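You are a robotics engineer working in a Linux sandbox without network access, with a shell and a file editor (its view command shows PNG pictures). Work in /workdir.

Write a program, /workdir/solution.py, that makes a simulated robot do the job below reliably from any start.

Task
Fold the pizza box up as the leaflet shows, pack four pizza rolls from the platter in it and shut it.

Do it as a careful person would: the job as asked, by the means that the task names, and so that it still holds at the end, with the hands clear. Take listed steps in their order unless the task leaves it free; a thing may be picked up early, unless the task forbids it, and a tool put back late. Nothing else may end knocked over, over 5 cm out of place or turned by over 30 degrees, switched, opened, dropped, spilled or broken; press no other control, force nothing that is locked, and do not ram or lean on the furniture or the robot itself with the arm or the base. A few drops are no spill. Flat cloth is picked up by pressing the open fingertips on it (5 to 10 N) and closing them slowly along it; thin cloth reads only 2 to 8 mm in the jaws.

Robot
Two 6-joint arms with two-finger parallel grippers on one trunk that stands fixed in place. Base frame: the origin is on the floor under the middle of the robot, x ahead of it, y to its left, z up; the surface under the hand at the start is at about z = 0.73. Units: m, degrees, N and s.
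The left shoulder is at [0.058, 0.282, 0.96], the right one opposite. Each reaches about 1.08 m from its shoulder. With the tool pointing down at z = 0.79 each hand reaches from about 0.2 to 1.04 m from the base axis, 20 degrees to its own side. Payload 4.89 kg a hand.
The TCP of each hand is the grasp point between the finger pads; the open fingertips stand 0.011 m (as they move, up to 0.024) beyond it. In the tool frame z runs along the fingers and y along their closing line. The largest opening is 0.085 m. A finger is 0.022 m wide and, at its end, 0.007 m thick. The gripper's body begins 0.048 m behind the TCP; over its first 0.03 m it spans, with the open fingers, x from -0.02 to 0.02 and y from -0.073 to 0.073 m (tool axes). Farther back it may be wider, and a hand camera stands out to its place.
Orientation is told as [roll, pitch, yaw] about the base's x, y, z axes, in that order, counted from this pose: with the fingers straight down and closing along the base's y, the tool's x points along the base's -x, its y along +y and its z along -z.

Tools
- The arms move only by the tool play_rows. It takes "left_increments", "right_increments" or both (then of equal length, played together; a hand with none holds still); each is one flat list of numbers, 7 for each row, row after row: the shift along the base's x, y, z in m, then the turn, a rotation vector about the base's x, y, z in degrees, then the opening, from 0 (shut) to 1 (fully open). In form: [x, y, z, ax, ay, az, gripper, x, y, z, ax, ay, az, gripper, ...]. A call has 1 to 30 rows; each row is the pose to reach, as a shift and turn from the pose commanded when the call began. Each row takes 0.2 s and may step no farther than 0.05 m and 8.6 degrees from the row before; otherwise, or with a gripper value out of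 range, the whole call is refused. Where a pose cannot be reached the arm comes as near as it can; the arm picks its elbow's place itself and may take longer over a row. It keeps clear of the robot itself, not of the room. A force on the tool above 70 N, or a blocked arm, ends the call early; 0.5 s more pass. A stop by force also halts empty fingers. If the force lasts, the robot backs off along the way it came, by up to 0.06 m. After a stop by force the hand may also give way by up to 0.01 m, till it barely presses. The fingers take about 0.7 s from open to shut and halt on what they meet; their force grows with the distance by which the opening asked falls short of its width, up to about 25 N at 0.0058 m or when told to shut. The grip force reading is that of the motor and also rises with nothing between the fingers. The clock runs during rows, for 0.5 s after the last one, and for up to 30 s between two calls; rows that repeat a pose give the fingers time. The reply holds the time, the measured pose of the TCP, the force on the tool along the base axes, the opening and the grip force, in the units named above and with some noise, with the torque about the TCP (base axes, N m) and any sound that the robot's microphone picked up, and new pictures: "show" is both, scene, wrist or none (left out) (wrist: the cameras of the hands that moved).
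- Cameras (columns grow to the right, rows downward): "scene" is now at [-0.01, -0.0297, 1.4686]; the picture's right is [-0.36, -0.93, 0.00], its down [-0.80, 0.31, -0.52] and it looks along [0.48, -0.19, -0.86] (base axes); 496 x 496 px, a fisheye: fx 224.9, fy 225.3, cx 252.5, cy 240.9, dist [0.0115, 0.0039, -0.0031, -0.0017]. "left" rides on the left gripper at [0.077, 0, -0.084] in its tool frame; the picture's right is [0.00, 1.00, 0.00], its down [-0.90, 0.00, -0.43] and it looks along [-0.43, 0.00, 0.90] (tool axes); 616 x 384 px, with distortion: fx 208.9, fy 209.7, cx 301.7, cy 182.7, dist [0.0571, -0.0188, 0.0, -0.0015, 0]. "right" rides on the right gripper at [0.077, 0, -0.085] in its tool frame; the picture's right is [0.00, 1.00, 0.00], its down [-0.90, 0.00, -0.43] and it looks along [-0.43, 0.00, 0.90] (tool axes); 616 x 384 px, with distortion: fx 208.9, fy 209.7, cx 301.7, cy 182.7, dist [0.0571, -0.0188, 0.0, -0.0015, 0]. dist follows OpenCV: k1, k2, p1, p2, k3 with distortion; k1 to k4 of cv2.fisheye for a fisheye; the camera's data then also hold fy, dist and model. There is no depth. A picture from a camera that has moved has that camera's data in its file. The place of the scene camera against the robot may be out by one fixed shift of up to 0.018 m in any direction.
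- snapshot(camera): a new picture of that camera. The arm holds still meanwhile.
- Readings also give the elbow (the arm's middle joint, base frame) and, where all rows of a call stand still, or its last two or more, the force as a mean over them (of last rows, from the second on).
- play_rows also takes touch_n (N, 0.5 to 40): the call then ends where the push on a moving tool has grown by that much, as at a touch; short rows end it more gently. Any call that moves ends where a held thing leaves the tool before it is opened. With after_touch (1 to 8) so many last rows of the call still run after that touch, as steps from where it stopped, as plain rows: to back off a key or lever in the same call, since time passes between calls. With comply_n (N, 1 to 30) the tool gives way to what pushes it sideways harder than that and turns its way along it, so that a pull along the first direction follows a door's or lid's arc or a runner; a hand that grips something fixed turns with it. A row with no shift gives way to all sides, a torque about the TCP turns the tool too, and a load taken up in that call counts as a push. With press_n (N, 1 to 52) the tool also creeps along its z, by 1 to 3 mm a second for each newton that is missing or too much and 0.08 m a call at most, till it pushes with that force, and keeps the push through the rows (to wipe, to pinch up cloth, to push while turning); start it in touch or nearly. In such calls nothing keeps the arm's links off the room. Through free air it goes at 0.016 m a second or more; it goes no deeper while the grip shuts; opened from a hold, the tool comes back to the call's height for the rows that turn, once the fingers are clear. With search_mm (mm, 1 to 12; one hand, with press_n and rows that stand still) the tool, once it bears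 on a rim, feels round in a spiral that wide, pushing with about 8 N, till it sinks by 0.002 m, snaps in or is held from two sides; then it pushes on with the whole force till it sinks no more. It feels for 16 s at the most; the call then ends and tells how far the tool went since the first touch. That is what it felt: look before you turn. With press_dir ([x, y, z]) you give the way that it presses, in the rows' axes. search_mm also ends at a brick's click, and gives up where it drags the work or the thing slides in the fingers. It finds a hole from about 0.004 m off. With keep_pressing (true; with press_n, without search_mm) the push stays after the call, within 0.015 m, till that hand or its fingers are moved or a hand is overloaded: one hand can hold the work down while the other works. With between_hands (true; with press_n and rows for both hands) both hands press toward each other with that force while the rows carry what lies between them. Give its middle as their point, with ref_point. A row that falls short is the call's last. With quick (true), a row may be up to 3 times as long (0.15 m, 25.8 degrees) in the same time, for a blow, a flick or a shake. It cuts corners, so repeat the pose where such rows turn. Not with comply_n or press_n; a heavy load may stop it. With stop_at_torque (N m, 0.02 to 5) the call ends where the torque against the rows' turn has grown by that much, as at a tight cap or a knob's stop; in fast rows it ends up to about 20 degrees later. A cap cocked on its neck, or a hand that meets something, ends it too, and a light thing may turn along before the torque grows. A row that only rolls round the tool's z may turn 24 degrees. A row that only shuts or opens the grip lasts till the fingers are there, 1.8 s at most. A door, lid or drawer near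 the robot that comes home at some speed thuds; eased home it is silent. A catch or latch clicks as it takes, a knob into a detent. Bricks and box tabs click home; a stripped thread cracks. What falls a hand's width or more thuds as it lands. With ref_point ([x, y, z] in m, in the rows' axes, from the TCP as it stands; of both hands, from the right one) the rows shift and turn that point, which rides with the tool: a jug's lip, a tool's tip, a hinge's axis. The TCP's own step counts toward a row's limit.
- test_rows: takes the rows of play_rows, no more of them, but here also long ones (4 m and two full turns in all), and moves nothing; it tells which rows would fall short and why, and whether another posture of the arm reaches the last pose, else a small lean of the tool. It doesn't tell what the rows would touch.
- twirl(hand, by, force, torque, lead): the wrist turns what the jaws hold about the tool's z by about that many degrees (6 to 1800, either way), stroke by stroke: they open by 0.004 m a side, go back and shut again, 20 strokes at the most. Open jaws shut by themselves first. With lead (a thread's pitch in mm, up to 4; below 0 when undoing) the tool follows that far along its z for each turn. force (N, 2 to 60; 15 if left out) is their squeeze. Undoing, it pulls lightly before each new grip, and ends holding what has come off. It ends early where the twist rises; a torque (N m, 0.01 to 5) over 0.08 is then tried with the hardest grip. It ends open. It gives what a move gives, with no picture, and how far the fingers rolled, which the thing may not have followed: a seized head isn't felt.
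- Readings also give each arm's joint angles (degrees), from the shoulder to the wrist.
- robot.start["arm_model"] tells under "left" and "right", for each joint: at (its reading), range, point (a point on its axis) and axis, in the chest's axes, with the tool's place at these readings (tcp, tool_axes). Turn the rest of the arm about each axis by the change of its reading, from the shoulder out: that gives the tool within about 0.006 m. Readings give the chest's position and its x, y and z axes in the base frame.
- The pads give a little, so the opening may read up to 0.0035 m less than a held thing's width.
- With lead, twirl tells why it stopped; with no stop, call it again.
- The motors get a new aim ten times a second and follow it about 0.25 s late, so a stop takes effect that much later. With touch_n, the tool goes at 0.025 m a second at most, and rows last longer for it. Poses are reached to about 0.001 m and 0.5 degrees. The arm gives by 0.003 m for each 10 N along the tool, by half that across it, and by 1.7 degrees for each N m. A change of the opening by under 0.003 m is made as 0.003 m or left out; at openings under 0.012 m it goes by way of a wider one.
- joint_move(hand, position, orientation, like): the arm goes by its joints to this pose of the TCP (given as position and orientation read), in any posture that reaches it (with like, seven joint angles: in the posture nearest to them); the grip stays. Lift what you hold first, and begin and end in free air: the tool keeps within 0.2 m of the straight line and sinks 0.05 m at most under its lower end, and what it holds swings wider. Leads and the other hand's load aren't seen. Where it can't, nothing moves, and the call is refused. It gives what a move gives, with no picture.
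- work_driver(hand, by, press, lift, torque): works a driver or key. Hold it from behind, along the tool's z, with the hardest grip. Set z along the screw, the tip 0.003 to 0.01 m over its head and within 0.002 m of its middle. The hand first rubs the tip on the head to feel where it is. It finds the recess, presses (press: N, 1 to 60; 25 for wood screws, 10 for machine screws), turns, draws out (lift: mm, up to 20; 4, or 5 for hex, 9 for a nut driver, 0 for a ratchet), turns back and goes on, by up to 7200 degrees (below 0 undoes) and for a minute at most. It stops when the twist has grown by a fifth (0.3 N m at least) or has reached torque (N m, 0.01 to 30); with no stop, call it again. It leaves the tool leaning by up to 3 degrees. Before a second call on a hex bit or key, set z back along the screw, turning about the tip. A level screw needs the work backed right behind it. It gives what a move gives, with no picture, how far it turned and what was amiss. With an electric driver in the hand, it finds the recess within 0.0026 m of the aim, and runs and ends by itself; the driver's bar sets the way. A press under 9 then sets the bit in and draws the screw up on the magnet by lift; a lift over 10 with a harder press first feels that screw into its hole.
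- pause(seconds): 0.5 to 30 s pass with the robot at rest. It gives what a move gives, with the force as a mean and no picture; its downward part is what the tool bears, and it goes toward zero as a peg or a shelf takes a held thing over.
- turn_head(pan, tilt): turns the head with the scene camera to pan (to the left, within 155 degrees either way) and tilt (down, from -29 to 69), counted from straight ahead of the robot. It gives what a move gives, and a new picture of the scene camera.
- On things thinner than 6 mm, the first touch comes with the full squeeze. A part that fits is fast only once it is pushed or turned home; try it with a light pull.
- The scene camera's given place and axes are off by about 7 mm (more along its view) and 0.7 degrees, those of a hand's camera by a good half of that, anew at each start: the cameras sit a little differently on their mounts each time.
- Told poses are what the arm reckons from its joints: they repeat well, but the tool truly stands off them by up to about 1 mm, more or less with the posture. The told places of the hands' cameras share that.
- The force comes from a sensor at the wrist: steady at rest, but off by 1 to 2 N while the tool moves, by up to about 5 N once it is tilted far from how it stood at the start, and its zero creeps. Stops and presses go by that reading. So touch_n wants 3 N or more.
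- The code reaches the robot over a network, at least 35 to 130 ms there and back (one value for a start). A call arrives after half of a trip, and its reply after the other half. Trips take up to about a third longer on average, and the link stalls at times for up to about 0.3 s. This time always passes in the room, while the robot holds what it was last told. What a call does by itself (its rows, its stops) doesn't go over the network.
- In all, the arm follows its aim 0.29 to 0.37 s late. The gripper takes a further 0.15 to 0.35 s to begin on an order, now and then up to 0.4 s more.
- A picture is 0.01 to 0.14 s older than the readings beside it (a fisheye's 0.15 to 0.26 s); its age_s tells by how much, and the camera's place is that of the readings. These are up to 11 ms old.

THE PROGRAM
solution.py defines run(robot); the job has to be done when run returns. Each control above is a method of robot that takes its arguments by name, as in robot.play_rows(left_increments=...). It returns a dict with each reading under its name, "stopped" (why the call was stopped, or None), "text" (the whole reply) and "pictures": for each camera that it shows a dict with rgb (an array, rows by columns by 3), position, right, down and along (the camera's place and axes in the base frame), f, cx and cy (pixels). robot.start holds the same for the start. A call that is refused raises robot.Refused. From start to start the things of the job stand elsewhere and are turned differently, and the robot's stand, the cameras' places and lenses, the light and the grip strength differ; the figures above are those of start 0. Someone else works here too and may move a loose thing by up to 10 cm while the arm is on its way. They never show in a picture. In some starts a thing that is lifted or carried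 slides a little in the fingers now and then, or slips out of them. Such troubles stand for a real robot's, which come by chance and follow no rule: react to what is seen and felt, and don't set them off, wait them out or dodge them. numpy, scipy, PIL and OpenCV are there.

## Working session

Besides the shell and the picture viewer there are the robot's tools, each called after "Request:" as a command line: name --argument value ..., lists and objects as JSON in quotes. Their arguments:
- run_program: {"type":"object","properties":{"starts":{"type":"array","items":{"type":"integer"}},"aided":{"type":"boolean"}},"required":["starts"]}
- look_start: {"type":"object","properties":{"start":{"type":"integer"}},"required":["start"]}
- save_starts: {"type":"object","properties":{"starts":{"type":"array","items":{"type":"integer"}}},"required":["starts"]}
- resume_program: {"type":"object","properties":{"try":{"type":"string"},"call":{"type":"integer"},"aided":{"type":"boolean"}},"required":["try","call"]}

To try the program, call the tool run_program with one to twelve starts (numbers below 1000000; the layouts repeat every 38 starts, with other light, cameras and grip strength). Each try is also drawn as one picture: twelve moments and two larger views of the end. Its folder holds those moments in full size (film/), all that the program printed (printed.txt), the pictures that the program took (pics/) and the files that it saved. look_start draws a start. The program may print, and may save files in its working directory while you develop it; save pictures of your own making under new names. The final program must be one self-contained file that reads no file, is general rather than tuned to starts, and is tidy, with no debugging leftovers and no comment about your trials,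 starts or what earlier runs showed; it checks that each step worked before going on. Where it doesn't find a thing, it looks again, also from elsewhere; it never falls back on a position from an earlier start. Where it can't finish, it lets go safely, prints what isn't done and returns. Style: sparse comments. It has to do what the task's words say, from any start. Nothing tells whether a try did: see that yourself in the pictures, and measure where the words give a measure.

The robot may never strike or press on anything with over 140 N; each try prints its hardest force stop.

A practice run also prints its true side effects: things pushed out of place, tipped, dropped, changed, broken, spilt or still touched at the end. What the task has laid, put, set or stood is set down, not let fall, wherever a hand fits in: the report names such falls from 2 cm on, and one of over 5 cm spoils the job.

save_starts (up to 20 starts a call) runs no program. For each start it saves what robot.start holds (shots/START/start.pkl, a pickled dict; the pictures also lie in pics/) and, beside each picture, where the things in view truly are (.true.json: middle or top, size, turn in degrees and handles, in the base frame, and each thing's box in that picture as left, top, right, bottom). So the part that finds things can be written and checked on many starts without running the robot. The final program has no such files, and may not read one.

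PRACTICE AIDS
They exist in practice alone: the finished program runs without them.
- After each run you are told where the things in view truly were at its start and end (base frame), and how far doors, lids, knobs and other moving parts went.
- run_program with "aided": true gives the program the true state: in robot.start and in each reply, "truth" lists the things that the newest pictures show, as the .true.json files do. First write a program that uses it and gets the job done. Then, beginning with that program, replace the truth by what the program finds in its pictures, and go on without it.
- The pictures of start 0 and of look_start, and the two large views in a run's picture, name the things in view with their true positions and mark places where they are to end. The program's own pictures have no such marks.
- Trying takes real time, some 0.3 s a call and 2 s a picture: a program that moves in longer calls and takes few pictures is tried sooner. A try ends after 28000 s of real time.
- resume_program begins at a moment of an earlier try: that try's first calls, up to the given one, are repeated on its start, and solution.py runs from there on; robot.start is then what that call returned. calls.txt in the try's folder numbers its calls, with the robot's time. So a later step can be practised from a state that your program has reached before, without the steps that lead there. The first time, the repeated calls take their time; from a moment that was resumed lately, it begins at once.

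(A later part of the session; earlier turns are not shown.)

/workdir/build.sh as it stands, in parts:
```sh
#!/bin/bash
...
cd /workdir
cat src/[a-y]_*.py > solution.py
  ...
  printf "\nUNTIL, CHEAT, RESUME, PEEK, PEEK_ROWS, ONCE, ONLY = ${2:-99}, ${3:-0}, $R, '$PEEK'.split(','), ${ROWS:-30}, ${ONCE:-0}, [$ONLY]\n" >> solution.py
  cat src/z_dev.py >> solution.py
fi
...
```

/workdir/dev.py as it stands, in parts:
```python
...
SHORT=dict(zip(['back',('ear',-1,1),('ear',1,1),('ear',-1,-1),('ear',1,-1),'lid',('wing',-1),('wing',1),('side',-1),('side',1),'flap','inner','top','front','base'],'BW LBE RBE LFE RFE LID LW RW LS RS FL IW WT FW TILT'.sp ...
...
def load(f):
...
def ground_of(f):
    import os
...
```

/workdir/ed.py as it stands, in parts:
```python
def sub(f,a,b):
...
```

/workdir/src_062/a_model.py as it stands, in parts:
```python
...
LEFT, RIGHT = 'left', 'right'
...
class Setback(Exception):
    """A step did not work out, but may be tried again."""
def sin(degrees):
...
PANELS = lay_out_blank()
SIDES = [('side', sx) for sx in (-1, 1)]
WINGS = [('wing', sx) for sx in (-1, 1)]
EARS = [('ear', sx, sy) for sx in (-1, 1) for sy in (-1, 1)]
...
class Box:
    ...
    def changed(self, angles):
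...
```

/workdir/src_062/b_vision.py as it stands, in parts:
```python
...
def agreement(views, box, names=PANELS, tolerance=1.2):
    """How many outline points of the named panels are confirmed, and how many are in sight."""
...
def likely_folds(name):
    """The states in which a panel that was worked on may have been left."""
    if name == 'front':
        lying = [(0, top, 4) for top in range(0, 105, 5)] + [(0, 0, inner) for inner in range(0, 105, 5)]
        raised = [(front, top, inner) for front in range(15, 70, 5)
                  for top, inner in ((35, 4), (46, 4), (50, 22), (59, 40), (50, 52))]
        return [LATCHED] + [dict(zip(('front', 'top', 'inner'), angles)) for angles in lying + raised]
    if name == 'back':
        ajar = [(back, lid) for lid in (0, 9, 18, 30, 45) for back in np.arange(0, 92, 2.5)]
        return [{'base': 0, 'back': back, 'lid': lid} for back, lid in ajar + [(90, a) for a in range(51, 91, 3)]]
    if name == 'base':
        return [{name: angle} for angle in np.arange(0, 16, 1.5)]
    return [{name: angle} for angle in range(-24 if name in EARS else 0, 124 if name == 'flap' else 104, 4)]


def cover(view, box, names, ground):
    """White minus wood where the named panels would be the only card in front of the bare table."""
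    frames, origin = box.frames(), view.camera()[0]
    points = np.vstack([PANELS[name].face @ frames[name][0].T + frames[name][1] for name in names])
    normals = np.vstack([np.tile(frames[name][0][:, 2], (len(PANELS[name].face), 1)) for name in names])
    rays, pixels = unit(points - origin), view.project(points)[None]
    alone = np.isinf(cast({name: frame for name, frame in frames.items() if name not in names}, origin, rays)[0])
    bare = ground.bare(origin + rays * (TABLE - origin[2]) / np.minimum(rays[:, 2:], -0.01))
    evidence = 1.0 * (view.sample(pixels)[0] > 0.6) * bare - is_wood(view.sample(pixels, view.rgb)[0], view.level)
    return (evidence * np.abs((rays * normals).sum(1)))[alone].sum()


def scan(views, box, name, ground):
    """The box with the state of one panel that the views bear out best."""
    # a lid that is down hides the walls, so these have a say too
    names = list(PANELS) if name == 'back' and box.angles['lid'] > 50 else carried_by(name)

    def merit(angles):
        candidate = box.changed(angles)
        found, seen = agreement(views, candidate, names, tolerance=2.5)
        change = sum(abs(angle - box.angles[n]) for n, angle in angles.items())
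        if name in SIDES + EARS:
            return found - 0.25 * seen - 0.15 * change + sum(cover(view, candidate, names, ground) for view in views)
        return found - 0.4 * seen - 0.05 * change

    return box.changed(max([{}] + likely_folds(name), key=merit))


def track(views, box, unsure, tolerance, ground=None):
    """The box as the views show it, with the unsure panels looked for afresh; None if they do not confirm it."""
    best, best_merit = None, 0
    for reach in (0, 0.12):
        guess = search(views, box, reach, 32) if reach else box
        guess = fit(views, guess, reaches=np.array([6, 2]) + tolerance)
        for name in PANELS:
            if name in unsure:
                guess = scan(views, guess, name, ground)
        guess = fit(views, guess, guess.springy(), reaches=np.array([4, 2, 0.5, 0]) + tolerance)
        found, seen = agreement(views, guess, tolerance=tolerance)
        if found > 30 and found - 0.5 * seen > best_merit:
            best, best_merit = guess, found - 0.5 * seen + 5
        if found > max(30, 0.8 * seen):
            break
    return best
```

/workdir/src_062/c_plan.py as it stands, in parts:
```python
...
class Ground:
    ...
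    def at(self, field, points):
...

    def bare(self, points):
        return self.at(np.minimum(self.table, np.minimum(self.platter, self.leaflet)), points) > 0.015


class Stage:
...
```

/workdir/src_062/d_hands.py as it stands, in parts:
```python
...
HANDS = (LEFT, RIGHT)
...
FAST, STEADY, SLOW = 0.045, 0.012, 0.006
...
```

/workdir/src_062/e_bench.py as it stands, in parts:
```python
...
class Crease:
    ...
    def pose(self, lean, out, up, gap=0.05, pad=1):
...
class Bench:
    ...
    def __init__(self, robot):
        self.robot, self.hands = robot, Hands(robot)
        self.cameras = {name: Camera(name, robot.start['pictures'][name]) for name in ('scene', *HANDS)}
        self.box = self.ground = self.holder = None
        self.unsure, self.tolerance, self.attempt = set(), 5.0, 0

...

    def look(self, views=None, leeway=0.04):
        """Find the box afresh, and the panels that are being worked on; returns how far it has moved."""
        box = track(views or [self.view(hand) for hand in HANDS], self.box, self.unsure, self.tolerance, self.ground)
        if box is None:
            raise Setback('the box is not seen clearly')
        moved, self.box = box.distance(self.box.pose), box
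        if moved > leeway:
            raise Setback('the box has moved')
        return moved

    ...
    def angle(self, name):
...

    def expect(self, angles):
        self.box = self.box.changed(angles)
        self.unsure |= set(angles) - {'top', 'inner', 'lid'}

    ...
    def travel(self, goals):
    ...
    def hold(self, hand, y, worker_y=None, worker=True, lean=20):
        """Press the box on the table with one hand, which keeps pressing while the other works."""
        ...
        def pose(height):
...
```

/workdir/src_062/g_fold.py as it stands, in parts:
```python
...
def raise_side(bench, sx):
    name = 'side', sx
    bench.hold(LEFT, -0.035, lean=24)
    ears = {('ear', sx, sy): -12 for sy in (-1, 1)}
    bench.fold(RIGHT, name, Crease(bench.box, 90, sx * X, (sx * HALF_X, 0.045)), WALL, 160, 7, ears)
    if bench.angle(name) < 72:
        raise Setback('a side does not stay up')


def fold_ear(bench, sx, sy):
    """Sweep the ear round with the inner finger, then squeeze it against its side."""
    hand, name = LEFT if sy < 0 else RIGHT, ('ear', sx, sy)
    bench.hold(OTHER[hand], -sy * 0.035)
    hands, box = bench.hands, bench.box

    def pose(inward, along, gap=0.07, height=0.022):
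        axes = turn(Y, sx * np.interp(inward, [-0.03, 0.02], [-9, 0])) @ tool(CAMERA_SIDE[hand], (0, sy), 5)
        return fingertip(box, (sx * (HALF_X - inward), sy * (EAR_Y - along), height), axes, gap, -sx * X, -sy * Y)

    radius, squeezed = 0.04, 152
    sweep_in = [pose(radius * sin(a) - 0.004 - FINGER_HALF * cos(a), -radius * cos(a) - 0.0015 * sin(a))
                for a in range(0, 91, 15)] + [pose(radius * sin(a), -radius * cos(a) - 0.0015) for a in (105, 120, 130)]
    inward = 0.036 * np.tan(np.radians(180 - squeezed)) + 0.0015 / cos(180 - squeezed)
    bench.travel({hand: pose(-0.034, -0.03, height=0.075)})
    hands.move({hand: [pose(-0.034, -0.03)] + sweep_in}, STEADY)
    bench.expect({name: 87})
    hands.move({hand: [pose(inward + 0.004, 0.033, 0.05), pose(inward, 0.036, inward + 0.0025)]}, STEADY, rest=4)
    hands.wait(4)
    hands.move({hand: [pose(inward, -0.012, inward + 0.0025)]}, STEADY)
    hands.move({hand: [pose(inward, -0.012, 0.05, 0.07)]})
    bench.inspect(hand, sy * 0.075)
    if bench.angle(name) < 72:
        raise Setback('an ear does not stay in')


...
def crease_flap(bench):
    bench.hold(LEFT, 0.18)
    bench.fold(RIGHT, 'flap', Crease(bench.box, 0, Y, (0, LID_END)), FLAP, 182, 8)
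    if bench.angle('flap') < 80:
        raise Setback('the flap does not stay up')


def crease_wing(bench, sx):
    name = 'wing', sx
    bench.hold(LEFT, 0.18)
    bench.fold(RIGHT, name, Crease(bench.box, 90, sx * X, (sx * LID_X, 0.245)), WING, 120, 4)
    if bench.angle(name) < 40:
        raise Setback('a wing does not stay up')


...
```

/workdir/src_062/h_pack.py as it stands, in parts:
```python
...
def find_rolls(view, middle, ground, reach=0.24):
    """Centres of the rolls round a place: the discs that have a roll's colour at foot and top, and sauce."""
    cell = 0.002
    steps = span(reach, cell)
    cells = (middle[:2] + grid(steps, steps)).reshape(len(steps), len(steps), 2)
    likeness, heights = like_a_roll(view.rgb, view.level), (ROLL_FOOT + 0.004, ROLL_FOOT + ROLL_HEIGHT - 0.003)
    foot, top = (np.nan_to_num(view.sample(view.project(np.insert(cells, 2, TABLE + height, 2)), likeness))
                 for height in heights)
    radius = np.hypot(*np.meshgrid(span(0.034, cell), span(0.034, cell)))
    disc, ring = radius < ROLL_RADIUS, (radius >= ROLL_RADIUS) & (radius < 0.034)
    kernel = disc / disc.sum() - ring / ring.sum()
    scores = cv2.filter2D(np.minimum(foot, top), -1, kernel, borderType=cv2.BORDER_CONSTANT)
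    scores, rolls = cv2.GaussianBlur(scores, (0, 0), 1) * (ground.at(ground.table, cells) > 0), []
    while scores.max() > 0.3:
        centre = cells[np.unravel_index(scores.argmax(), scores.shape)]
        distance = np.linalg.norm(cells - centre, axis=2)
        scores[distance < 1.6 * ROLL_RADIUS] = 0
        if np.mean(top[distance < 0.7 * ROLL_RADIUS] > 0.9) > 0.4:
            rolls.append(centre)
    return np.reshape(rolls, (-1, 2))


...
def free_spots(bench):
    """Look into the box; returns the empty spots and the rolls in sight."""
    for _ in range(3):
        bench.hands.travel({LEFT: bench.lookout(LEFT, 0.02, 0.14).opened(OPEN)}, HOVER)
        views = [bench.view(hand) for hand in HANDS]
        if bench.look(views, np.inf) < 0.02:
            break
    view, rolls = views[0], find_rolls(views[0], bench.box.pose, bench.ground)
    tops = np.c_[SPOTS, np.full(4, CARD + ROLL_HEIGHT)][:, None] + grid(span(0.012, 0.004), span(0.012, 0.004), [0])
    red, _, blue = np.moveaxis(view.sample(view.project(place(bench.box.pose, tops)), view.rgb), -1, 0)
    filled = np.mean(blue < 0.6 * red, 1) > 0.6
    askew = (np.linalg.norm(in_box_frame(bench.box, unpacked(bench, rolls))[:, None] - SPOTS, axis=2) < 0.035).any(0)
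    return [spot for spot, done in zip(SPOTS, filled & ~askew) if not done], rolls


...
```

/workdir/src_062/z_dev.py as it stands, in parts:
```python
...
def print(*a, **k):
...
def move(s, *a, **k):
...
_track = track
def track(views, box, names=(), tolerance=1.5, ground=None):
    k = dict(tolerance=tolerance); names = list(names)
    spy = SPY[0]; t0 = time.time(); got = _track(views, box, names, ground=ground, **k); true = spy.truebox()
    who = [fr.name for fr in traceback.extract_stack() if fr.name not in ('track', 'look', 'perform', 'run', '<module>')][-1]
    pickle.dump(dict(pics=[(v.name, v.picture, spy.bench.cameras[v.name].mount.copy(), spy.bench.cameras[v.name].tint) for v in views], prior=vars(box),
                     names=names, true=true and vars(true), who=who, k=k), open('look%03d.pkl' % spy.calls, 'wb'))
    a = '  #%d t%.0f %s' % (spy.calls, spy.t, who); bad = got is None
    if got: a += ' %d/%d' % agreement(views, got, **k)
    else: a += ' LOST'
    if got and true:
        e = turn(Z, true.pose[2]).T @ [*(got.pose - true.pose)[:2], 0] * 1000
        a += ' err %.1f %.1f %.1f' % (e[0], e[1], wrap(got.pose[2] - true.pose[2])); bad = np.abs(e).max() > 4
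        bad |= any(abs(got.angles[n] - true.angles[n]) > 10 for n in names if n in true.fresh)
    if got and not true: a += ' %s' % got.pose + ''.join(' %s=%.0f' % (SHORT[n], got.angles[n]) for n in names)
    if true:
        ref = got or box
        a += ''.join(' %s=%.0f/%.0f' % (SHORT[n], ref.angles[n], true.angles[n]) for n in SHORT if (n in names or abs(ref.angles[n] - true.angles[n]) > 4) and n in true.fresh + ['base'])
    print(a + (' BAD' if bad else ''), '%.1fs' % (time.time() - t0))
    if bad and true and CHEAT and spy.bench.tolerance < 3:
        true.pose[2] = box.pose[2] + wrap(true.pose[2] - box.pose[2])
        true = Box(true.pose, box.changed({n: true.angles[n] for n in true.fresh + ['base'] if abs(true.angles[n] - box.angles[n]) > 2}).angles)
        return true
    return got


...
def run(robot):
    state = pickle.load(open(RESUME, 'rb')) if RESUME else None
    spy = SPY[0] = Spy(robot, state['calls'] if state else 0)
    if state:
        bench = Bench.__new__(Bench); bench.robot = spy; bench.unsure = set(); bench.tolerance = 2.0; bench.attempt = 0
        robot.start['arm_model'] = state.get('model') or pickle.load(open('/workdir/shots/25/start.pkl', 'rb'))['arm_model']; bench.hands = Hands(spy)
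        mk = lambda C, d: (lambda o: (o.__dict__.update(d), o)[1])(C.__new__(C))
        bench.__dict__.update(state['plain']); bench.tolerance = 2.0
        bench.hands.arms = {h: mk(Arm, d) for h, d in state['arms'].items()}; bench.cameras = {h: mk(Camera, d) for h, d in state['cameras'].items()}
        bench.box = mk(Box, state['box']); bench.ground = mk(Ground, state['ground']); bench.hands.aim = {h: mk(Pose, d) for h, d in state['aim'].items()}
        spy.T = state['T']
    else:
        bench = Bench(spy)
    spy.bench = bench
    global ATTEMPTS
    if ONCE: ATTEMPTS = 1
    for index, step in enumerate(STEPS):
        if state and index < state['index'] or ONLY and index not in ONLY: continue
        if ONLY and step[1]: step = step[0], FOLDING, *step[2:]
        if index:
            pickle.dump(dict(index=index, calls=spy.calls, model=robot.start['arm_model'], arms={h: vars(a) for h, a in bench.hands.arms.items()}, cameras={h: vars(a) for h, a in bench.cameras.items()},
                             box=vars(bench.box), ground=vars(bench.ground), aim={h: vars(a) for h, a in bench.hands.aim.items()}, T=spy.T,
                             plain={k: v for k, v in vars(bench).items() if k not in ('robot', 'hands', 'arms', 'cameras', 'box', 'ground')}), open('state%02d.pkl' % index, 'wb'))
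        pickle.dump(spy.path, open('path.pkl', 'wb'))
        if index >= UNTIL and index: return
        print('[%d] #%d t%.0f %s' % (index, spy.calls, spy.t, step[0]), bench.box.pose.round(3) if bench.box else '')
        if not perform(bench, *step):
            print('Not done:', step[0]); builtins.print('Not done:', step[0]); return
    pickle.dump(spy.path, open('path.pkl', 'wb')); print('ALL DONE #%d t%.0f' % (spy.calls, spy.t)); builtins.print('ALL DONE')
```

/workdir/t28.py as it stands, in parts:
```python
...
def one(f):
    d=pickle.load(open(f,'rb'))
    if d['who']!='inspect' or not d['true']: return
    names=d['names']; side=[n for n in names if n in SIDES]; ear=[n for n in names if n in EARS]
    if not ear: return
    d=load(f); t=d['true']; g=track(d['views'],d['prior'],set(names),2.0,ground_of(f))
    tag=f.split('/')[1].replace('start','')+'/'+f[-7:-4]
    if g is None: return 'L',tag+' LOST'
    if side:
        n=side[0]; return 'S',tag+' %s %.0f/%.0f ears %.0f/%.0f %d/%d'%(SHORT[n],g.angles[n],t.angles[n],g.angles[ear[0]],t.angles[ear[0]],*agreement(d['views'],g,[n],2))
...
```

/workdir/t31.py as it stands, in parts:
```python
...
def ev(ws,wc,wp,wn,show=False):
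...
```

```bash
cd /workdir; export OMP_NUM_THREADS=1; cat ed.py; python3 ev2.py 059 061 062 | tail -32 | cut -c1-130; cat > t32.py <<'E'
from ed import *
import re
s=open('src/b_vision.py').read()
a=s.index('def cover('); b=s.index('def scan(')
s=s[:a]+s[b:]
s=s.replace('def scan(views, box, name, ground):','def scan(views, box, name):')
s=s.replace('''        candidate = box.changed(angles)
        found, seen = agreement(views, candidate, names, tolerance=2.5)
        change = sum(abs(angle - box.angles[n]) for n, angle in angles.items())
        if name in SIDES + EARS:
            return found - 0.25 * seen - 0.15 * change + sum(cover(view, candidate, names, ground) for view in views)
        return found - 0.4 * seen - 0.05 * change
''','''        found, seen = agreement(views, box.changed(angles), names, tolerance=2.5)
        change = sum(abs(angle - box.angles[n]) for n, angle in angles.items())
        return found - 0.4 * seen - (0.02 if name in SIDES + EARS else 0.05) * change
''')
s=s.replace('def track(views, box, unsure, tolerance, ground=None):','def track(views, box, unsure, tolerance):').replace('scan(views, guess, name, ground)','scan(views, guess, name)')
open('src/b_vision.py','w').write(s)
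sub('c_plan.py','''
    def bare(self, points):
        return self.at(np.minimum(self.table, np.minimum(self.platter, self.leaflet)), points) > 0.015
''','')
sub('e_bench.py','self.tolerance, self.ground)','self.tolerance)')
sub('z_dev.py','tolerance=1.5, ground=None):','tolerance=1.5):')
sub('z_dev.py','names, ground=ground, **k)','names, **k)')
E
python3 t32.py; sed -i 's/,2.0,ground_of(f))/,2.0)/' ev2.py t28.py; echo NEW; python3 ev2.py 059 061 062 | tail -32 | cut -c1-130
```

```text
def sub(f,a,b):
    f='/workdir/src/'+f; s=open(f).read(); assert s.count(a)==1,(f,a,s.count(a)); open(f,'w').write(s.replace(a,b))
def redef(f,name,text):
    import re
    f='/workdir/src/'+f; s=open(f).read()
    m=re.search(r'^( *)(def|class) %s\b'%name,s,re.M); ind=len(m[1]); lines=s[m.start():].split('\n'); k=1
    while k<len(lines) and (not lines[k].strip() or len(lines[k])-len(lines[k].lstrip())>ind): k+=1
    while not lines[k-1].strip(): k-=1
    open(f,'w').write(s[:m.start()]+'\n'.join([text.strip('\n')]+lines[k:]))
062_175/083 inspect RBE,RFE,RS err -0.7 -0.7 0.0 120/124 RFE=-12/-24
062_175/195 hold FL,TILT err -1.2 0.0 -0.1 102/116 FL=78/90
062_177/223 raise_lid BW,FL err 3.7 0.6 0.6 98/133 BW=34/41 LBE=82/87 LID=28/18
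062_179/136 raise_front FW err 0.9 0.6 0.8 167/197 WT=99/46 FW=0/49
062_179/184 hold FL err 0.3 0.5 0.3 133/188 FL=5/90
062_180/153 hold FL err -0.9 0.3 0.0 154/182 BW=-0/5 FL=60/90
062_181/120 raise_front FW err 0.6 -0.2 -0.4 144/182 IW=18/1 FW=60/48
062_181/162 hold FL,TILT err -1.1 0.1 -0.0 121/132 FL=80/89
062_181/224 raise_lid BW,FL err 1.5 0.4 0.1 108/132 BW=33/41 LID=29/18 FL=86/94
062_183/060 inspect RBE,RFE,RS err -1.3 -0.5 -0.5 106/133 RBE=-12/-24 RFE=-12/-24 RS=63/89
062_183/082 inspect RBE,RFE,RS err -0.7 -0.3 -0.3 107/142 RFE=-12/-28 RS=60/91
062_183/090 look_again RBE,RFE,RS err -0.7 -0.4 -0.2 339/340 RFE=-12/-28
062_183/104 inspect RBE,RFE,RS err -1.3 -0.4 -0.4 102/118 RBE=-12/-31 RFE=-12/-31 RS=80/92
062_183/148 inspect RFE err -0.3 0.2 -0.6 118/143 RFE=84/3
062_183/186 raise_front FW err -2.2 -46.2 -0.5 62/117 RFE=76/12 RS=89/42 IW=4/50 WT=100/1 FW=0/9
062_183/194 look_again FW err -1.0 0.1 -0.3 255/312 RFE=75/12 IW=5/50 WT=51/1 FW=0/9
062_183/197 slide_by_side FW err -0.6 -0.4 0.1 102/153 RFE=75/12 RS=89/43 IW=4/50 WT=55/1 FW=0/9
062_183/204 slide_by_side FW err -0.9 0.2 -0.2 105/159 RFE=75/12 RS=89/43 IW=4/50 WT=54/1 FW=0/9
062_183/207 hold FW err -1.6 -0.8 -0.5 192/270 RFE=74/12 RS=89/43 IW=4/50 WT=55/1 FW=0/9
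062_183/211 hold FW err -0.9 -1.9 -0.8 106/155 RBE=82/87 RFE=73/12 RS=92/43 IW=5/50 WT=55/1 FW=0/9
062_183/221 look_again FW err -1.5 -0.1 -0.4 271/331 RBE=81/86 RFE=76/14 IW=4/50 WT=55/1 FW=0/11
062_183/224 slide_by_side FW err -1.0 -0.8 -0.3 95/144 RFE=76/14 RS=91/44 IW=3/50 WT=59/1 FW=0/11
062_183/231 slide_by_side FW err -1.0 -1.1 -0.2 99/151 RFE=74/14 RS=89/44 IW=4/50 WT=100/1 FW=0/10
062_183/234 hold FW err -1.4 -0.7 -0.3 184/275 RFE=74/14 RS=89/44 IW=3/50 WT=58/1 FW=0/10
062_183/238 hold FW err -0.9 -2.3 -0.8 107/156 RFE=72/14 RS=91/44 IW=3/50 WT=59/1 FW=0/10
062_185/160 hold FL,TILT err 3.1 0.8 0.4 118/129 LBE=82/88
062_185/183 hold FL,TILT err 3.0 -0.1 0.5 83/92 
062_188/151 hold FL,TILT err 1.7 -0.5 0.3 118/130 FL=80/90
062_188/213 raise_lid BW,FL err 2.1 0.6 0.3 115/143 BW=32/41 LID=31/18 FL=82/94
062_189/153 hold FL err 0.0 -1.0 -0.1 168/208 FL=13/90
062_189/161 hold FL err -0.1 -1.6 -0.1 124/137 FL=81/90
1186 looks bad 83 pos 1.25 ang 2.94 agree 0.918 t 0.58
NEW
Still running in the background as job /tmp/bash_jobs.1000/356b22707412 (pid 14664).
```

```bash
cd /workdir; sed -n '/^NEW/,$p' /tmp/bash_jobs.1000/356b22707412/stdout | grep -v 062_183/[12][0-9][0-9]; sed -n '/raise the front wall/,/fold the left wing/p' runs/062_start179/log.txt | cut -c1-150
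```

```text
NEW
062_175/083 inspect RBE,RFE,RS err -0.8 -0.6 0.0 119/123 RFE=-12/-24
062_175/195 hold TILT,FL err -1.2 0.0 -0.1 102/116 FL=78/90
062_177/223 raise_lid BW,FL err 3.7 0.6 0.6 98/133 BW=34/41 LBE=82/87 LID=28/18
062_179/136 raise_front FW err 0.9 0.6 0.8 167/197 WT=99/46 FW=0/49
062_179/184 hold FL err 0.3 0.5 0.3 133/188 FL=5/90
062_180/153 hold FL err -0.9 0.3 0.0 154/182 BW=-0/5 FL=60/90
062_181/120 raise_front FW err 0.6 -0.2 -0.4 144/182 IW=18/1 FW=60/48
062_181/162 hold TILT,FL err -1.1 0.1 -0.0 121/132 FL=80/89
062_181/224 raise_lid BW,FL err 1.5 0.4 0.1 108/132 BW=33/41 LID=29/18 FL=86/94
062_183/060 inspect RBE,RFE,RS err -1.3 -0.4 -0.5 134/139 RFE=-12/-24
062_183/082 inspect RBE,RFE,RS err -0.5 -0.4 -0.3 132/136 RFE=-12/-28
062_183/090 look_again RBE,RFE,RS err -0.7 -0.4 -0.2 353/361 RFE=79/-28
062_185/059 inspect RBE,RFE,RS err 1.0 0.0 0.1 129/133 RFE=36/-16
062_185/160 hold TILT,FL err 3.1 0.8 0.4 118/129 LBE=82/88
062_185/183 hold TILT,FL err 3.0 -0.1 0.5 83/92 
062_188/151 hold TILT,FL err 1.7 -0.5 0.3 118/130 FL=80/90
062_188/213 raise_lid BW,FL err 2.1 0.6 0.3 115/143 BW=32/41 LID=31/18 FL=82/94
062_189/153 hold FL err 0.0 -1.0 -0.1 168/208 FL=13/90
062_189/161 hold FL err -0.1 -1.6 -0.1 124/137 FL=81/90
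1186 looks bad 82 pos 1.25 ang 2.83 agree 0.919 t 0.51
[7] #120 t228 raise the front wall [  0.642  -0.103 149.303]
  #136 t269 raise_front 167/197 err 0.9 0.6 0.8 WT=99/46 FW=0/49 BAD 1.1s
raise the front wall: the front wall does not stay up
  #143 t282 look_again 364/382 err -0.7 1.2 0.0 IW=16/1 FW=48/48 0.8s
  #146 t286 hold 217/240 err -0.8 -0.1 -0.1 IW=20/1 FW=41/48 0.6s
  #150 t292 hold 124/136 err -0.4 -0.4 -0.0 IW=18/1 FW=43/48 0.6s
[8] #150 t292 roll the front wall over [  0.644  -0.1   149.444]
   #159 roll_over.grip heard: click, click
  #162 t321 roll_over 124/131 err 0.3 0.2 0.2 FW=90/90 0.8s
[9] #162 t321 raise the back wall [  0.644  -0.1   149.788]
  #166 t328 hold 249/251 err 0.2 1.8 0.2 0.2s
  #170 t334 hold 150/156 err 0.6 1.9 0.3 TILT=-0/0 0.3s
  #184 t364 hold 133/188 err 0.3 0.5 0.3 FL=5/90 BAD 0.5s
  #192 t386 hold 140/146 err -0.5 1.2 -0.1 FL=91/90 0.3s
  #197 t394 raise_back 158/160 err 1.0 1.4 0.3 FL=48/49 TILT=2/1 0.9s
[10] #197 t394 fold the flap [  0.644  -0.102 149.811]
  #204 t417 inspect 134/152 err 0.6 1.7 0.3 FL=103/103 0.3s
[11] #204 t417 fold the left wing [  0.644  -0.103 149.717]
```

```bash
cd /workdir; export OMP_NUM_THREADS=1; cat > t31b.py <<'E'
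exec(open('t31.py').read().split('print(ev(.25')[0])
for wc in (.03,.05): print(wc,ev(.4,wc,0,0,True))
E
python3 t31b.py; cat > t33.py <<'E'
from dev import *
import multiprocessing as mp,sys
cv2.setNumThreads(1)
def one(f):
    d=pickle.load(open(f,'rb'))
    if d['who']!='inspect' or not d['true']: return
    names=[n for n in d['names'] if n in WINGS+['flap']]
    if not names: return
    d=load(f); t=d['true']; g=track(d['views'],d['prior'],set(names),2.0); n=names[0]
    return '%s %.0f/%.0f %d/%d'%(SHORT[n],g.angles[n],t.angles[n],*agreement(d['views'],g,[n],2))
fs=[f for r in sys.argv[1:] for f in sorted(glob.glob('runs/%s_*/look*.pkl'%r))]
R=sorted(r for r in mp.Pool(2).map(one,fs,4) if r)
for i in range(0,len(R),8): print(' | '.join(R[i:i+8]))
E
python3 t33.py 059 061 062
```

```text
   062_183/113 inspect RBE true -31 prior 88 got 12
   062_183/139 inspect RFE true -31 prior 88 got 8
0.03 [0, 2]
   049_31/112 inspect RFE true -20 prior 88 got 76
   062_183/113 inspect RBE true -31 prior 88 got 12
   062_183/139 inspect RFE true -31 prior 88 got 72
0.05 [0, 3]
FL 100/103 40/52 | FL 101/103 31/47 | FL 101/103 31/47 | FL 101/103 33/49 | FL 101/103 34/45 | FL 101/103 34/50 | FL 102/103 26/43 | FL 102/103 26/43
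FL 102/103 31/47 | FL 102/103 32/48 | FL 102/103 36/49 | FL 102/103 38/54 | FL 102/103 45/61 | FL 103/103 31/47 | FL 103/103 31/47 | FL 103/103 31/47
FL 103/103 31/47 | FL 103/103 31/47 | FL 103/103 31/47 | FL 103/103 31/47 | FL 103/103 31/47 | FL 103/103 31/47 | FL 103/103 33/49 | FL 103/103 33/50
FL 103/103 34/50 | FL 103/103 35/51 | FL 103/103 37/52 | FL 103/103 44/60 | FL 104/103 32/48 | FL 104/103 33/49 | FL 104/103 35/53 | FL 104/103 39/55
FL 105/103 32/51 | FL 99/103 37/53 | LW 61/64 34/36 | LW 62/63 34/34 | LW 62/63 34/35 | LW 63/63 34/34 | LW 63/63 36/36 | LW 63/64 32/35
LW 63/64 36/36 | LW 64/63 33/33 | LW 64/63 35/35 | LW 64/63 36/36 | LW 64/64 25/27 | LW 64/64 28/31 | LW 64/64 32/32 | LW 64/64 36/36
LW 64/64 36/36 | LW 64/64 38/38 | LW 64/65 34/34 | LW 64/65 35/35 | LW 64/66 34/34 | LW 65/62 28/30 | LW 65/63 26/29 | LW 65/64 26/29
LW 65/65 27/29 | LW 65/65 31/32 | LW 65/65 34/34 | LW 65/65 35/35 | LW 65/66 32/33 | LW 65/66 35/35 | LW 66/63 31/32 | LW 66/65 27/30
LW 66/65 32/33 | LW 66/65 33/33 | LW 66/65 35/35 | LW 66/66 34/34 | RW 62/64 27/28 | RW 63/64 32/33 | RW 63/64 33/33 | RW 63/65 29/34
RW 64/65 27/27 | RW 64/65 29/29 | RW 64/65 33/33 | RW 64/65 33/33 | RW 64/66 32/32 | RW 65/64 30/30 | RW 65/64 32/32 | RW 65/64 33/33
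RW 65/65 27/29 | RW 65/65 30/30 | RW 65/65 31/31 | RW 65/65 33/33 | RW 65/65 33/33 | RW 65/65 34/34 | RW 65/66 29/30 | RW 65/66 32/32
RW 65/66 32/32 | RW 65/66 33/33 | RW 65/67 28/29 | RW 65/67 30/30 | RW 66/64 33/33 | RW 66/64 33/33 | RW 66/65 31/31 | RW 66/65 32/32
RW 66/66 28/29 | RW 66/66 33/33 | RW 66/67 35/35 | RW 67/65 30/30 | RW 67/65 30/31 | RW 67/65 32/32
```

```bash
cd /workdir; export OMP_NUM_THREADS=1; cat > t32.py <<'E'
from ed import *
sub('b_vision.py',"(0.02 if name in SIDES + EARS else 0.05) * change","0.05 * change")
sub('b_vision.py',"range(-24 if name in EARS","range(-32 if name in EARS")
sub('a_model.py',"SIDES = [('side', sx) for sx in (-1, 1)]\n","")
sub('e_bench.py',"self.unsure, self.tolerance, self.attempt = set(), 5.0, 0","self.views, self.unsure, self.tolerance, self.attempt = [], set(), 5.0, 0")
sub('e_bench.py',"""        box = track(views or [self.view(hand) for hand in HANDS], self.box, self.unsure, self.tolerance)
""","""        self.views = [self.view(hand) for hand in HANDS]
        box = track(self.views, self.box, self.unsure, self.tolerance)
""")
sub('e_bench.py',"def look(self, views=None, leeway=0.04):","def look(self, leeway=0.04):")
sub('h_pack.py',"""        views = [bench.view(hand) for hand in HANDS]
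        if bench.look(views, np.inf) < 0.02:
            break
    view, rolls = views[0], find_rolls(views[0], bench.box.pose, bench.ground)
""","""        if bench.look(leeway=np.inf) < 0.02:
            break
    view = bench.views[0]
    rolls = find_rolls(view, bench.box.pose, bench.ground)
""")
sub('e_bench.py',"""    def expect(self, angles):""","""    def stands(self, name, least):
        \"\"\"Whether the last look has shown a panel, by its own edges, folded by this angle at least.\"\"\"
        found, seen = agreement(self.views, self.box, [name], self.tolerance)
        return self.angle(name) >= least and found > max(4, 0.4 * seen)

    def expect(self, angles):""")
sub('g_fold.py',"""    name = 'side', sx
    bench.hold(LEFT, -0.035, lean=24)
    ears = {('ear', sx, sy): -12 for sy in (-1, 1)}""","""    name = 'side', sx
    if bench.stands(name, 80):
        return
    bench.hold(LEFT, -0.035, lean=24)
    ears = {('ear', sx, sy): -16 for sy in (-1, 1)}""")
sub('g_fold.py',"""    if bench.angle(name) < 72:
        raise Setback('a side""","""    if not bench.stands(name, 72):
        raise Setback('a side""")
sub('g_fold.py',"""    if bench.angle(name) < 72:
        raise Setback('an ear""","""    if not bench.stands(name, 72):
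        bench.expect({name: 0})
        raise Setback('an ear""")
sub('g_fold.py',"if bench.angle('flap') < 80:","if not bench.stands('flap', 80):")
sub('g_fold.py',"if bench.angle(name) < 40:","if not bench.stands(name, 40):")
sub('g_fold.py',"""    bench.travel({hand: pose(-0.034, -0.03, height=0.075)})
    hands.move({hand: [pose(-0.034, -0.03)] + sweep_in}, STEADY)
""","""    outside = max(0.034, 0.018 - 0.053 * sin(bench.angle(name))) + 0.004 * bench.attempt
    bench.travel({hand: pose(-outside, -0.03, height=0.075)})
    hands.move({hand: [pose(-outside, -0.03)] + sweep_in}, STEADY)
""")
sub('h_pack.py',"""    scores, rolls = cv2.GaussianBlur(scores, (0, 0), 1) * (ground.at(ground.table, cells) > 0), []
""","""    on_table = (ground.at(ground.table, cells) > 0) | (ground.at(ground.platter, cells) < 0.13)
    scores, rolls = cv2.GaussianBlur(scores, (0, 0), 1) * on_table, []
""")
sub('z_dev.py',"bench.unsure = set(); bench.tolerance","bench.unsure = set(); bench.views = []; bench.tolerance")
sub('z_dev.py',"'box', 'ground')}","'box', 'ground', 'views')}")
E
python3 t32.py; grep -n 'SIDES\|look(' src/[a-y]*.py | head -40; sed -i 's/^SHORT=/SIDES=[("side",-1),("side",1)]\nSHORT=/' dev.py; cat runs/062_start180/log.txt | tail -42 | cut -c1-150
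```

```text
src/e_bench.py:50:    def look(self, leeway=0.04):
src/e_bench.py:68:                return self.look(leeway=np.inf)
src/e_bench.py:108:            if self.look() < 0.01:
src/e_bench.py:117:        if self.hands.force(hand)[2] < 0.5 * HOLD_FORCE or worker and self.look() > 0.012:
src/e_bench.py:198:        self.look()
src/f_setup.py:84:    if bench.look(leeway=np.inf) > 0.015:
src/f_setup.py:95:    bench.look(leeway=np.inf)
src/f_setup.py:116:    if bench.look(leeway=np.inf) > 0.012:
src/f_setup.py:127:    bench.look(leeway=np.inf)
src/g_fold.py:75:    bench.look()
src/g_fold.py:118:    bench.look()
src/g_fold.py:158:    bench.look()
src/g_fold.py:225:    bench.look()
src/h_pack.py:80:        if bench.look(leeway=np.inf) < 0.02:
src/i_shut.py:26:    bench.look()
src/i_shut.py:32:    bench.look()
  #229 t469 look_for_rolls (-144 -375)e2 (-232 -353)e2
  #231 t471 take_roll (-144 -375)e2 (-232 -353)e2
  #245 t494 free_spots 237/245 err -0.7 -0.6 -0.3 0.1s
  #245 t494 free_spots (-33 34)e1
  #247 t498 look_for_rolls (-232 -352)e2
  #249 t500 take_roll (-232 -352)e2
  #263 t521 free_spots 238/246 err -0.6 -0.4 -0.2 0.1s
  #263 t521 free_spots (-33 34)e1
  #265 t526 look_for_rolls (-144 -376)e1
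  #267 t527 take_roll (-144 -376)e1
  #281 t550 free_spots 233/241 err -0.7 -0.5 -0.2 0.1s
  #281 t550 free_spots (33 35)e1 (-33 34)e1
  #283 t554 look_for_rolls
  #285 t557 look_for_rolls
  #287 t560 look_for_rolls (31 35)e2 (-32 34)e1
  #289 t562 look_for_rolls (33 35)e1 (-31 35)e3
pack the rolls: no more rolls are found
  #292 t567 look_again 278/291 err -0.0 -0.1 -0.0 0.1s
  #295 t569 free_spots 229/235 err -0.9 -0.5 -0.2 0.2s
  #295 t569 free_spots (33 35)e1 (-33 34)e0
  #297 t574 look_for_rolls
  #299 t576 look_for_rolls
  #301 t578 look_for_rolls (31 35)e2 (-32 34)e1
  #303 t581 look_for_rolls (33 35)e1 (-31 35)e2
pack the rolls: no more rolls are found
  #308 t588 look_again 279/290 err -0.0 -0.4 -0.1 0.2s
  #311 t591 free_spots 240/245 err -0.8 -0.5 -0.2 0.2s
  #311 t591 free_spots (33 35)e1 (-33 34)e0
  #313 t595 look_for_rolls
  #315 t597 look_for_rolls
  #317 t600 look_for_rolls (31 35)e2 (-32 34)e1
  #319 t602 look_for_rolls (33 35)e1 (-31 35)e2
pack the rolls: no more rolls are found
  #324 t609 look_again 273/286 err 0.0 -0.4 -0.0 0.1s
  #327 t612 free_spots 221/226 err -1.0 -0.6 -0.3 0.2s
  #327 t612 free_spots (33 35)e1 (-33 34)e0
  #329 t616 look_for_rolls
  #331 t618 look_for_rolls
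  #333 t621 look_for_rolls (31 35)e2 (-32 34)e1
  #335 t624 look_for_rolls (33 35)e1 (-31 35)e2
pack the rolls: no more rolls are found
Not done: pack the rolls
```

```bash
cd /workdir; export OMP_NUM_THREADS=1; cat > t34.py <<'E'
from dev import *
for n in (229,283,285):
    f='runs/062_start180/roll%03d.pkl'%n; d=load(f); g=ground_of(f)
    print(n,find_rolls(d['views'][0],d['middle'],g,.25).round(3).tolist(),d['rolls'].round(3).tolist())
E
python3 t34.py; ./build.sh dev
```

```text
229 [[0.946, 0.166], [1.012, 0.104], [1.07, 0.162], [1.004, 0.226]] [[1.011, 0.103], [1.07, 0.163], [1.005, 0.228], [0.946, 0.168]]
283 [[1.07, 0.162], [1.004, 0.226]] [[1.011, 0.103], [0.947, 0.167], [0.65, -0.136], [0.591, -0.105], [1.005, 0.228], [1.07, 0.163]]
285 [[1.07, 0.162], [1.004, 0.226]] [[1.011, 0.103], [0.947, 0.167], [0.65, -0.136], [0.591, -0.105], [1.005, 0.228], [1.07, 0.163]]
1918 solution.py
```

Request:
run_program --starts '[180,183,203,214,224,221,218,213,201,202,191,222]' --aided true

```text
start 180: the program ran to its end; ended at 707 s after 364 calls; force stops 0; side effects: none; picture: runs/063_start180/film.png
truly, at the start (base frame, m): pizza box middle [0.685, -0.147, 0.731], turned 158.0 degrees; pizza roll middle [1.011, 0.103, 0.745], turned -105.0 degrees; pizza box inside top [0.684, -0.148, 0.733], turned 158.0 degrees; pizza roll middle [1.07, 0.163, 0.745], turned -175.0 degrees; pizza roll middle [1.005, 0.228, 0.745], turned 45.0 degrees; pizza roll middle [0.946, 0.168, 0.745], turned 115.0 degrees; pizza box back wall middle [0.64, -0.255, 0.731], turned to -0.0 degrees (shut 90.0, open 0.0); pizza box right back ear middle [0.536, -0.212, 0.731], turned to 0.0 degrees (shut 90.0, open 0.0); pizza box right side middle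 [0.581, -0.104, 0.731], turned to 0.0 degrees (shut 90.0, open 0.0); pizza box left back ear middle [0.744, -0.297, 0.731], turned to 0.0 degrees (shut 90.0, open 0.0); pizza box left side middle [0.788, -0.189, 0.731], turned to 0.0 degrees (shut 90.0, open 0.0); pizza box lid middle [0.597, -0.358, 0.731], turned to 0.0 degrees (shut 90.0, open 0.0); pizza box front wall middle [0.729, -0.038, 0.731], turned to -0.0 degrees (shut 90.0, open 0.0); pizza box right lid wing middle [0.502, -0.323, 0.731], turned to 0.0 degrees (shut 90.0, open 0.0); pizza box right front ear middle [0.626, 0.005, 0.731], turned to -0.0 degrees (shut 90.0, open 0.0); pizza box wall top middle [0.74, -0.012, 0.731], turned to -0.0 degrees (shut 90.0, open 0.0)
truly, at the end (base frame, m): pizza box wall top middle [0.683, -0.005, 0.783], turned to 80.8 degrees (shut 90.0, open 0.0); pizza box front wall middle [0.685, -0.002, 0.757], turned to 89.5 degrees (shut 90.0, open 0.0); pizza box inner wall middle [0.681, -0.008, 0.758], turned to 98.3 degrees (shut 90.0, open 0.0); pizza box back wall middle [0.595, -0.162, 0.757], turned to 90.5 degrees (shut 90.0, open 0.0); pizza box lid middle [0.638, -0.086, 0.78], turned to 90.9 degrees (shut 90.0, open 0.0); pizza box left lid wing middle [0.711, -0.124, 0.76], turned to 87.9 degrees (shut 90.0, open 0.0); pizza box right lid wing middle [0.567, -0.043, 0.76], turned to 87.9 degrees (shut 90.0, open 0.0); pizza box left side middle [0.716, -0.124, 0.757], turned to 89.3 degrees (shut 90.0, open 0.0); pizza box right side middle [0.564, -0.04, 0.757], turned to 89.6 degrees (shut 90.0, open 0.0); platter middle [1.008, 0.166, 0.735], turned -135.0 degrees
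truly, parts that move: pizza box back wall turns from 90 (shut) to 0 (open) degrees: -0 at the start, -0 to 90.5 on the way, 90.5 at the end; pizza box right back ear turns from 90 (shut) to 0 (open) degrees: 0 at the start, -42.9 to 150.7 on the way, 90 at the end; pizza box right side turns from 90 (shut) to 0 (open) degrees: 0 at the start, 0 to 150.4 on the way, 89.6 at the end; pizza box left back ear turns from 90 (shut) to 0 (open) degrees: 0 at the start, -27.9 to 151.9 on the way, 90 at the end; pizza box left side turns from 90 (shut) to 0 (open) degrees: 0 at the start, 0 to 146.7 on the way, 89.3 at the end; pizza box lid turns from 90 (shut) to 0 (open) degrees: 0 at the start, -1.3 to 90.9 on the way, 90.9 at the end; pizza box front wall turns from 90 (shut) to 0 (open) degrees: -0 at the start, -0 to 90 on the way, 89.5 at the end; pizza box right lid wing turns from 90 (shut) to 0 (open) degrees: 0 at the start, 0 to 114.3 on the way, 87.9 at the end
ALL DONE

start 183: the program ran to its end; ended at 770 s after 390 calls; force stops 0; side effects: none; picture: runs/063_start183/film.png
truly, at the start (base frame, m): pizza box middle [0.675, -0.244, 0.731], turned 96.0 degrees; pizza roll middle [0.97, -0.077, 0.745], turned -100.0 degrees; pizza box inside top [0.673, -0.244, 0.733], turned 96.0 degrees; pizza roll middle [1.024, -0.013, 0.745], turned -170.0 degrees; pizza roll middle [0.954, 0.046, 0.745], turned 50.0 degrees; pizza roll middle [0.9, -0.018, 0.745], turned 120.0 degrees; pizza box left back ear middle [0.569, -0.366, 0.731], turned to 0.0 degrees (shut 90.0, open 0.0); pizza box left side middle [0.685, -0.355, 0.731], turned to -0.0 degrees (shut 90.0, open 0.0); pizza box back wall middle [0.558, -0.255, 0.731],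 turned to -0.0 degrees (shut 90.0, open 0.0); pizza box left lid wing middle [0.453, -0.367, 0.731], turned to 0.0 degrees (shut 90.0, open 0.0); pizza box left front ear middle [0.802, -0.344, 0.731], turned to -0.0 degrees (shut 90.0, open 0.0); pizza box lid middle [0.446, -0.266, 0.731], turned to -0.0 degrees (shut 90.0, open 0.0); pizza box front wall middle [0.791, -0.232, 0.731], turned to -0.0 degrees (shut 90.0, open 0.0); pizza box right back ear middle [0.548, -0.143, 0.731], turned to 0.0 degrees (shut 90.0, open 0.0); pizza box right side middle [0.664, -0.132, 0.731], turned to 0.0 degrees (shut 90.0, open 0.0); pizza box wall top middle [0.82, -0.23, 0.731], turned to -0.0 degrees (shut 90.0, open 0.0)
truly, at the end (base frame, m): pizza box wall top middle [0.731, -0.066, 0.783], turned to 81.2 degrees (shut 90.0, open 0.0); pizza box front wall middle [0.733, -0.063, 0.757], turned to 89.5 degrees (shut 90.0, open 0.0); pizza box back wall middle [0.624, -0.211, 0.757], turned to 90.5 degrees (shut 90.0, open 0.0); pizza box inner wall middle [0.729, -0.069, 0.758], turned to 97.9 degrees (shut 90.0, open 0.0); pizza box lid flap middle [0.724, -0.075, 0.76], turned to 102.6 degrees (shut 90.0, open 0.0); pizza box lid middle [0.676, -0.141, 0.781], turned to 90.3 degrees (shut 90.0, open 0.0); pizza box left lid wing middle [0.744, -0.187, 0.761], turned to 87.9 degrees (shut 90.0, open 0.0); pizza box right lid wing middle [0.611, -0.089, 0.761], turned to 87.9 degrees (shut 90.0, open 0.0); pizza box left side middle [0.748, -0.189, 0.757], turned to 89.3 degrees (shut 90.0, open 0.0); pizza box right side middle [0.609, -0.086, 0.757], turned to 89.8 degrees (shut 90.0, open 0.0); platter middle [0.962, -0.016, 0.735], turned -130.0 degrees; pizza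 box leaflet middle [1.004, -0.399, 0.863], turned -138.0 degrees
truly, parts that move: pizza box left back ear turns from 90 (shut) to 0 (open) degrees: 0 at the start, -29 to 151.3 on the way, 90 at the end; pizza box left side turns from 90 (shut) to 0 (open) degrees: -0 at the start, -0 to 147.1 on the way, 89.3 at the end; pizza box back wall turns from 90 (shut) to 0 (open) degrees: -0 at the start, -0.3 to 90.5 on the way, 90.5 at the end; pizza box left lid wing turns from 90 (shut) to 0 (open) degrees: 0 at the start, 0 to 112.1 on the way, 87.9 at the end; pizza box left front ear turns from 90 (shut) to 0 (open) degrees: -0 at the start, -29.1 to 154.2 on the way, 89.6 at the end; pizza box lid turns from 90 (shut) to 0 (open) degrees: -0 at the start, -1.1 to 90.3 on the way, 90.3 at the end; pizza box front wall turns from 90 (shut) to 0 (open) degrees: -0 at the start, -0 to 90.5 on the way, 89.5 at the end; pizza box right back ear turns from 90 (shut) to 0 (open) degrees: 0 at the start, -44 to 150.7 on the way, 90 at the end
ALL DONE

start 203: the program ran to its end; ended at 676 s after 336 calls; force stops 0; side effects: none; picture: runs/063_start203/film.png
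truly, at the start (base frame, m): pizza box middle [0.632, -0.299, 0.731], turned 123.0 degrees; pizza roll middle [0.827, -0.013, 0.745], turned 118.0 degrees; pizza box inside top [0.631, -0.3, 0.733], turned 123.0 degrees; pizza roll middle [0.896, -0.074, 0.745], turned -102.0 degrees; pizza roll middle [0.951, -0.011, 0.745], turned -172.0 degrees; pizza roll middle [0.883, 0.05, 0.745], turned 48.0 degrees; pizza box left side middle [0.693, -0.393, 0.731], turned to 0.0 degrees (shut 90.0, open 0.0); pizza box back wall middle [0.534, -0.363, 0.731], turned to -0.0 degrees (shut 90.0, open 0.0); pizza box left back ear middle [0.595, -0.457, 0.731], turned to 0.0 degrees (shut 90.0, open 0.0); pizza box front wall middle [0.731, -0.236, 0.731], turned to -0.0 degrees (shut 90.0, open 0.0); pizza box left front ear middle [0.792, -0.329, 0.731], turned to -0.0 degrees (shut 90.0, open 0.0); pizza box wall top middle [0.755, -0.22, 0.731], turned to -0.0 degrees (shut 90.0, open 0.0); pizza box right side middle [0.571, -0.205, 0.731], turned to 0.0 degrees (shut 90.0, open 0.0); pizza box inner wall middle [0.779, -0.204, 0.731], turned to -0.0 degrees (shut 90.0, open 0.0); pizza box right back ear middle [0.473, -0.269, 0.731], turned to 0.0 degrees (shut 90.0, open 0.0); pizza box right front ear middle [0.67, -0.141, 0.731], turned to -0.0 degrees (shut 90.0, open 0.0)
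truly, at the end (base frame, m): pizza box wall top middle [0.71, -0.032, 0.783], turned to 80.8 degrees (shut 90.0, open 0.0); pizza box front wall middle [0.712, -0.029, 0.757], turned to 89.5 degrees (shut 90.0, open 0.0); pizza box inner wall middle [0.708, -0.035, 0.758], turned to 98.3 degrees (shut 90.0, open 0.0); pizza box back wall middle [0.614, -0.184, 0.757], turned to 90.5 degrees (shut 90.0, open 0.0); pizza box lid middle [0.66, -0.111, 0.781], turned to 90.7 degrees (shut 90.0, open 0.0); pizza box right lid wing middle [0.592, -0.064, 0.761], turned to 88.0 degrees (shut 90.0, open 0.0); pizza box left lid wing middle [0.732, -0.153, 0.761], turned to 88.0 degrees (shut 90.0, open 0.0); pizza box right side middle [0.59, -0.06, 0.757], turned to 90.0 degrees (shut 90.0, open 0.0); pizza box left side middle [0.736, -0.153, 0.757], turned to 89.8 degrees (shut 90.0, open 0.0); platter middle [0.889, -0.012, 0.735], turned -132.0 degrees; pizza box leaflet middle [0.922, -0.49, 0.863], turned -156.0 degrees
truly, parts that move: pizza box left side turns from 90 (shut) to 0 (open) degrees: 0 at the start, 0 to 147.2 on the way, 89.8 at the end; pizza box back wall turns from 90 (shut) to 0 (open) degrees: -0 at the start, -0.3 to 90.5 on the way, 90.5 at the end; pizza box left back ear turns from 90 (shut) to 0 (open) degrees: 0 at the start, -29.3 to 151.7 on the way, 90 at the end; pizza box front wall turns from 90 (shut) to 0 (open) degrees: -0 at the start, -0 to 90.2 on the way, 89.5 at the end; pizza box left front ear turns from 90 (shut) to 0 (open) degrees: -0 at the start, -29.4 to 151.5 on the way, 89.6 at the end; pizza box wall top turns from 90 (shut) to 0 (open) degrees: -0 at the start, -0 to 148.6 on the way, 80.8 at the end; pizza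 box right side turns from 90 (shut) to 0 (open) degrees: 0 at the start, 0 to 150 on the way, 90 at the end; pizza box inner wall turns from 90 (shut) to 0 (open) degrees: -0 at the start, -2.4 to 108.2 on the way, 98.3 at the end
ALL DONE

start 214: the program ran to its end; ended at 696 s after 329 calls; force stops 0; side effects: none; picture: runs/063_start214/film.png
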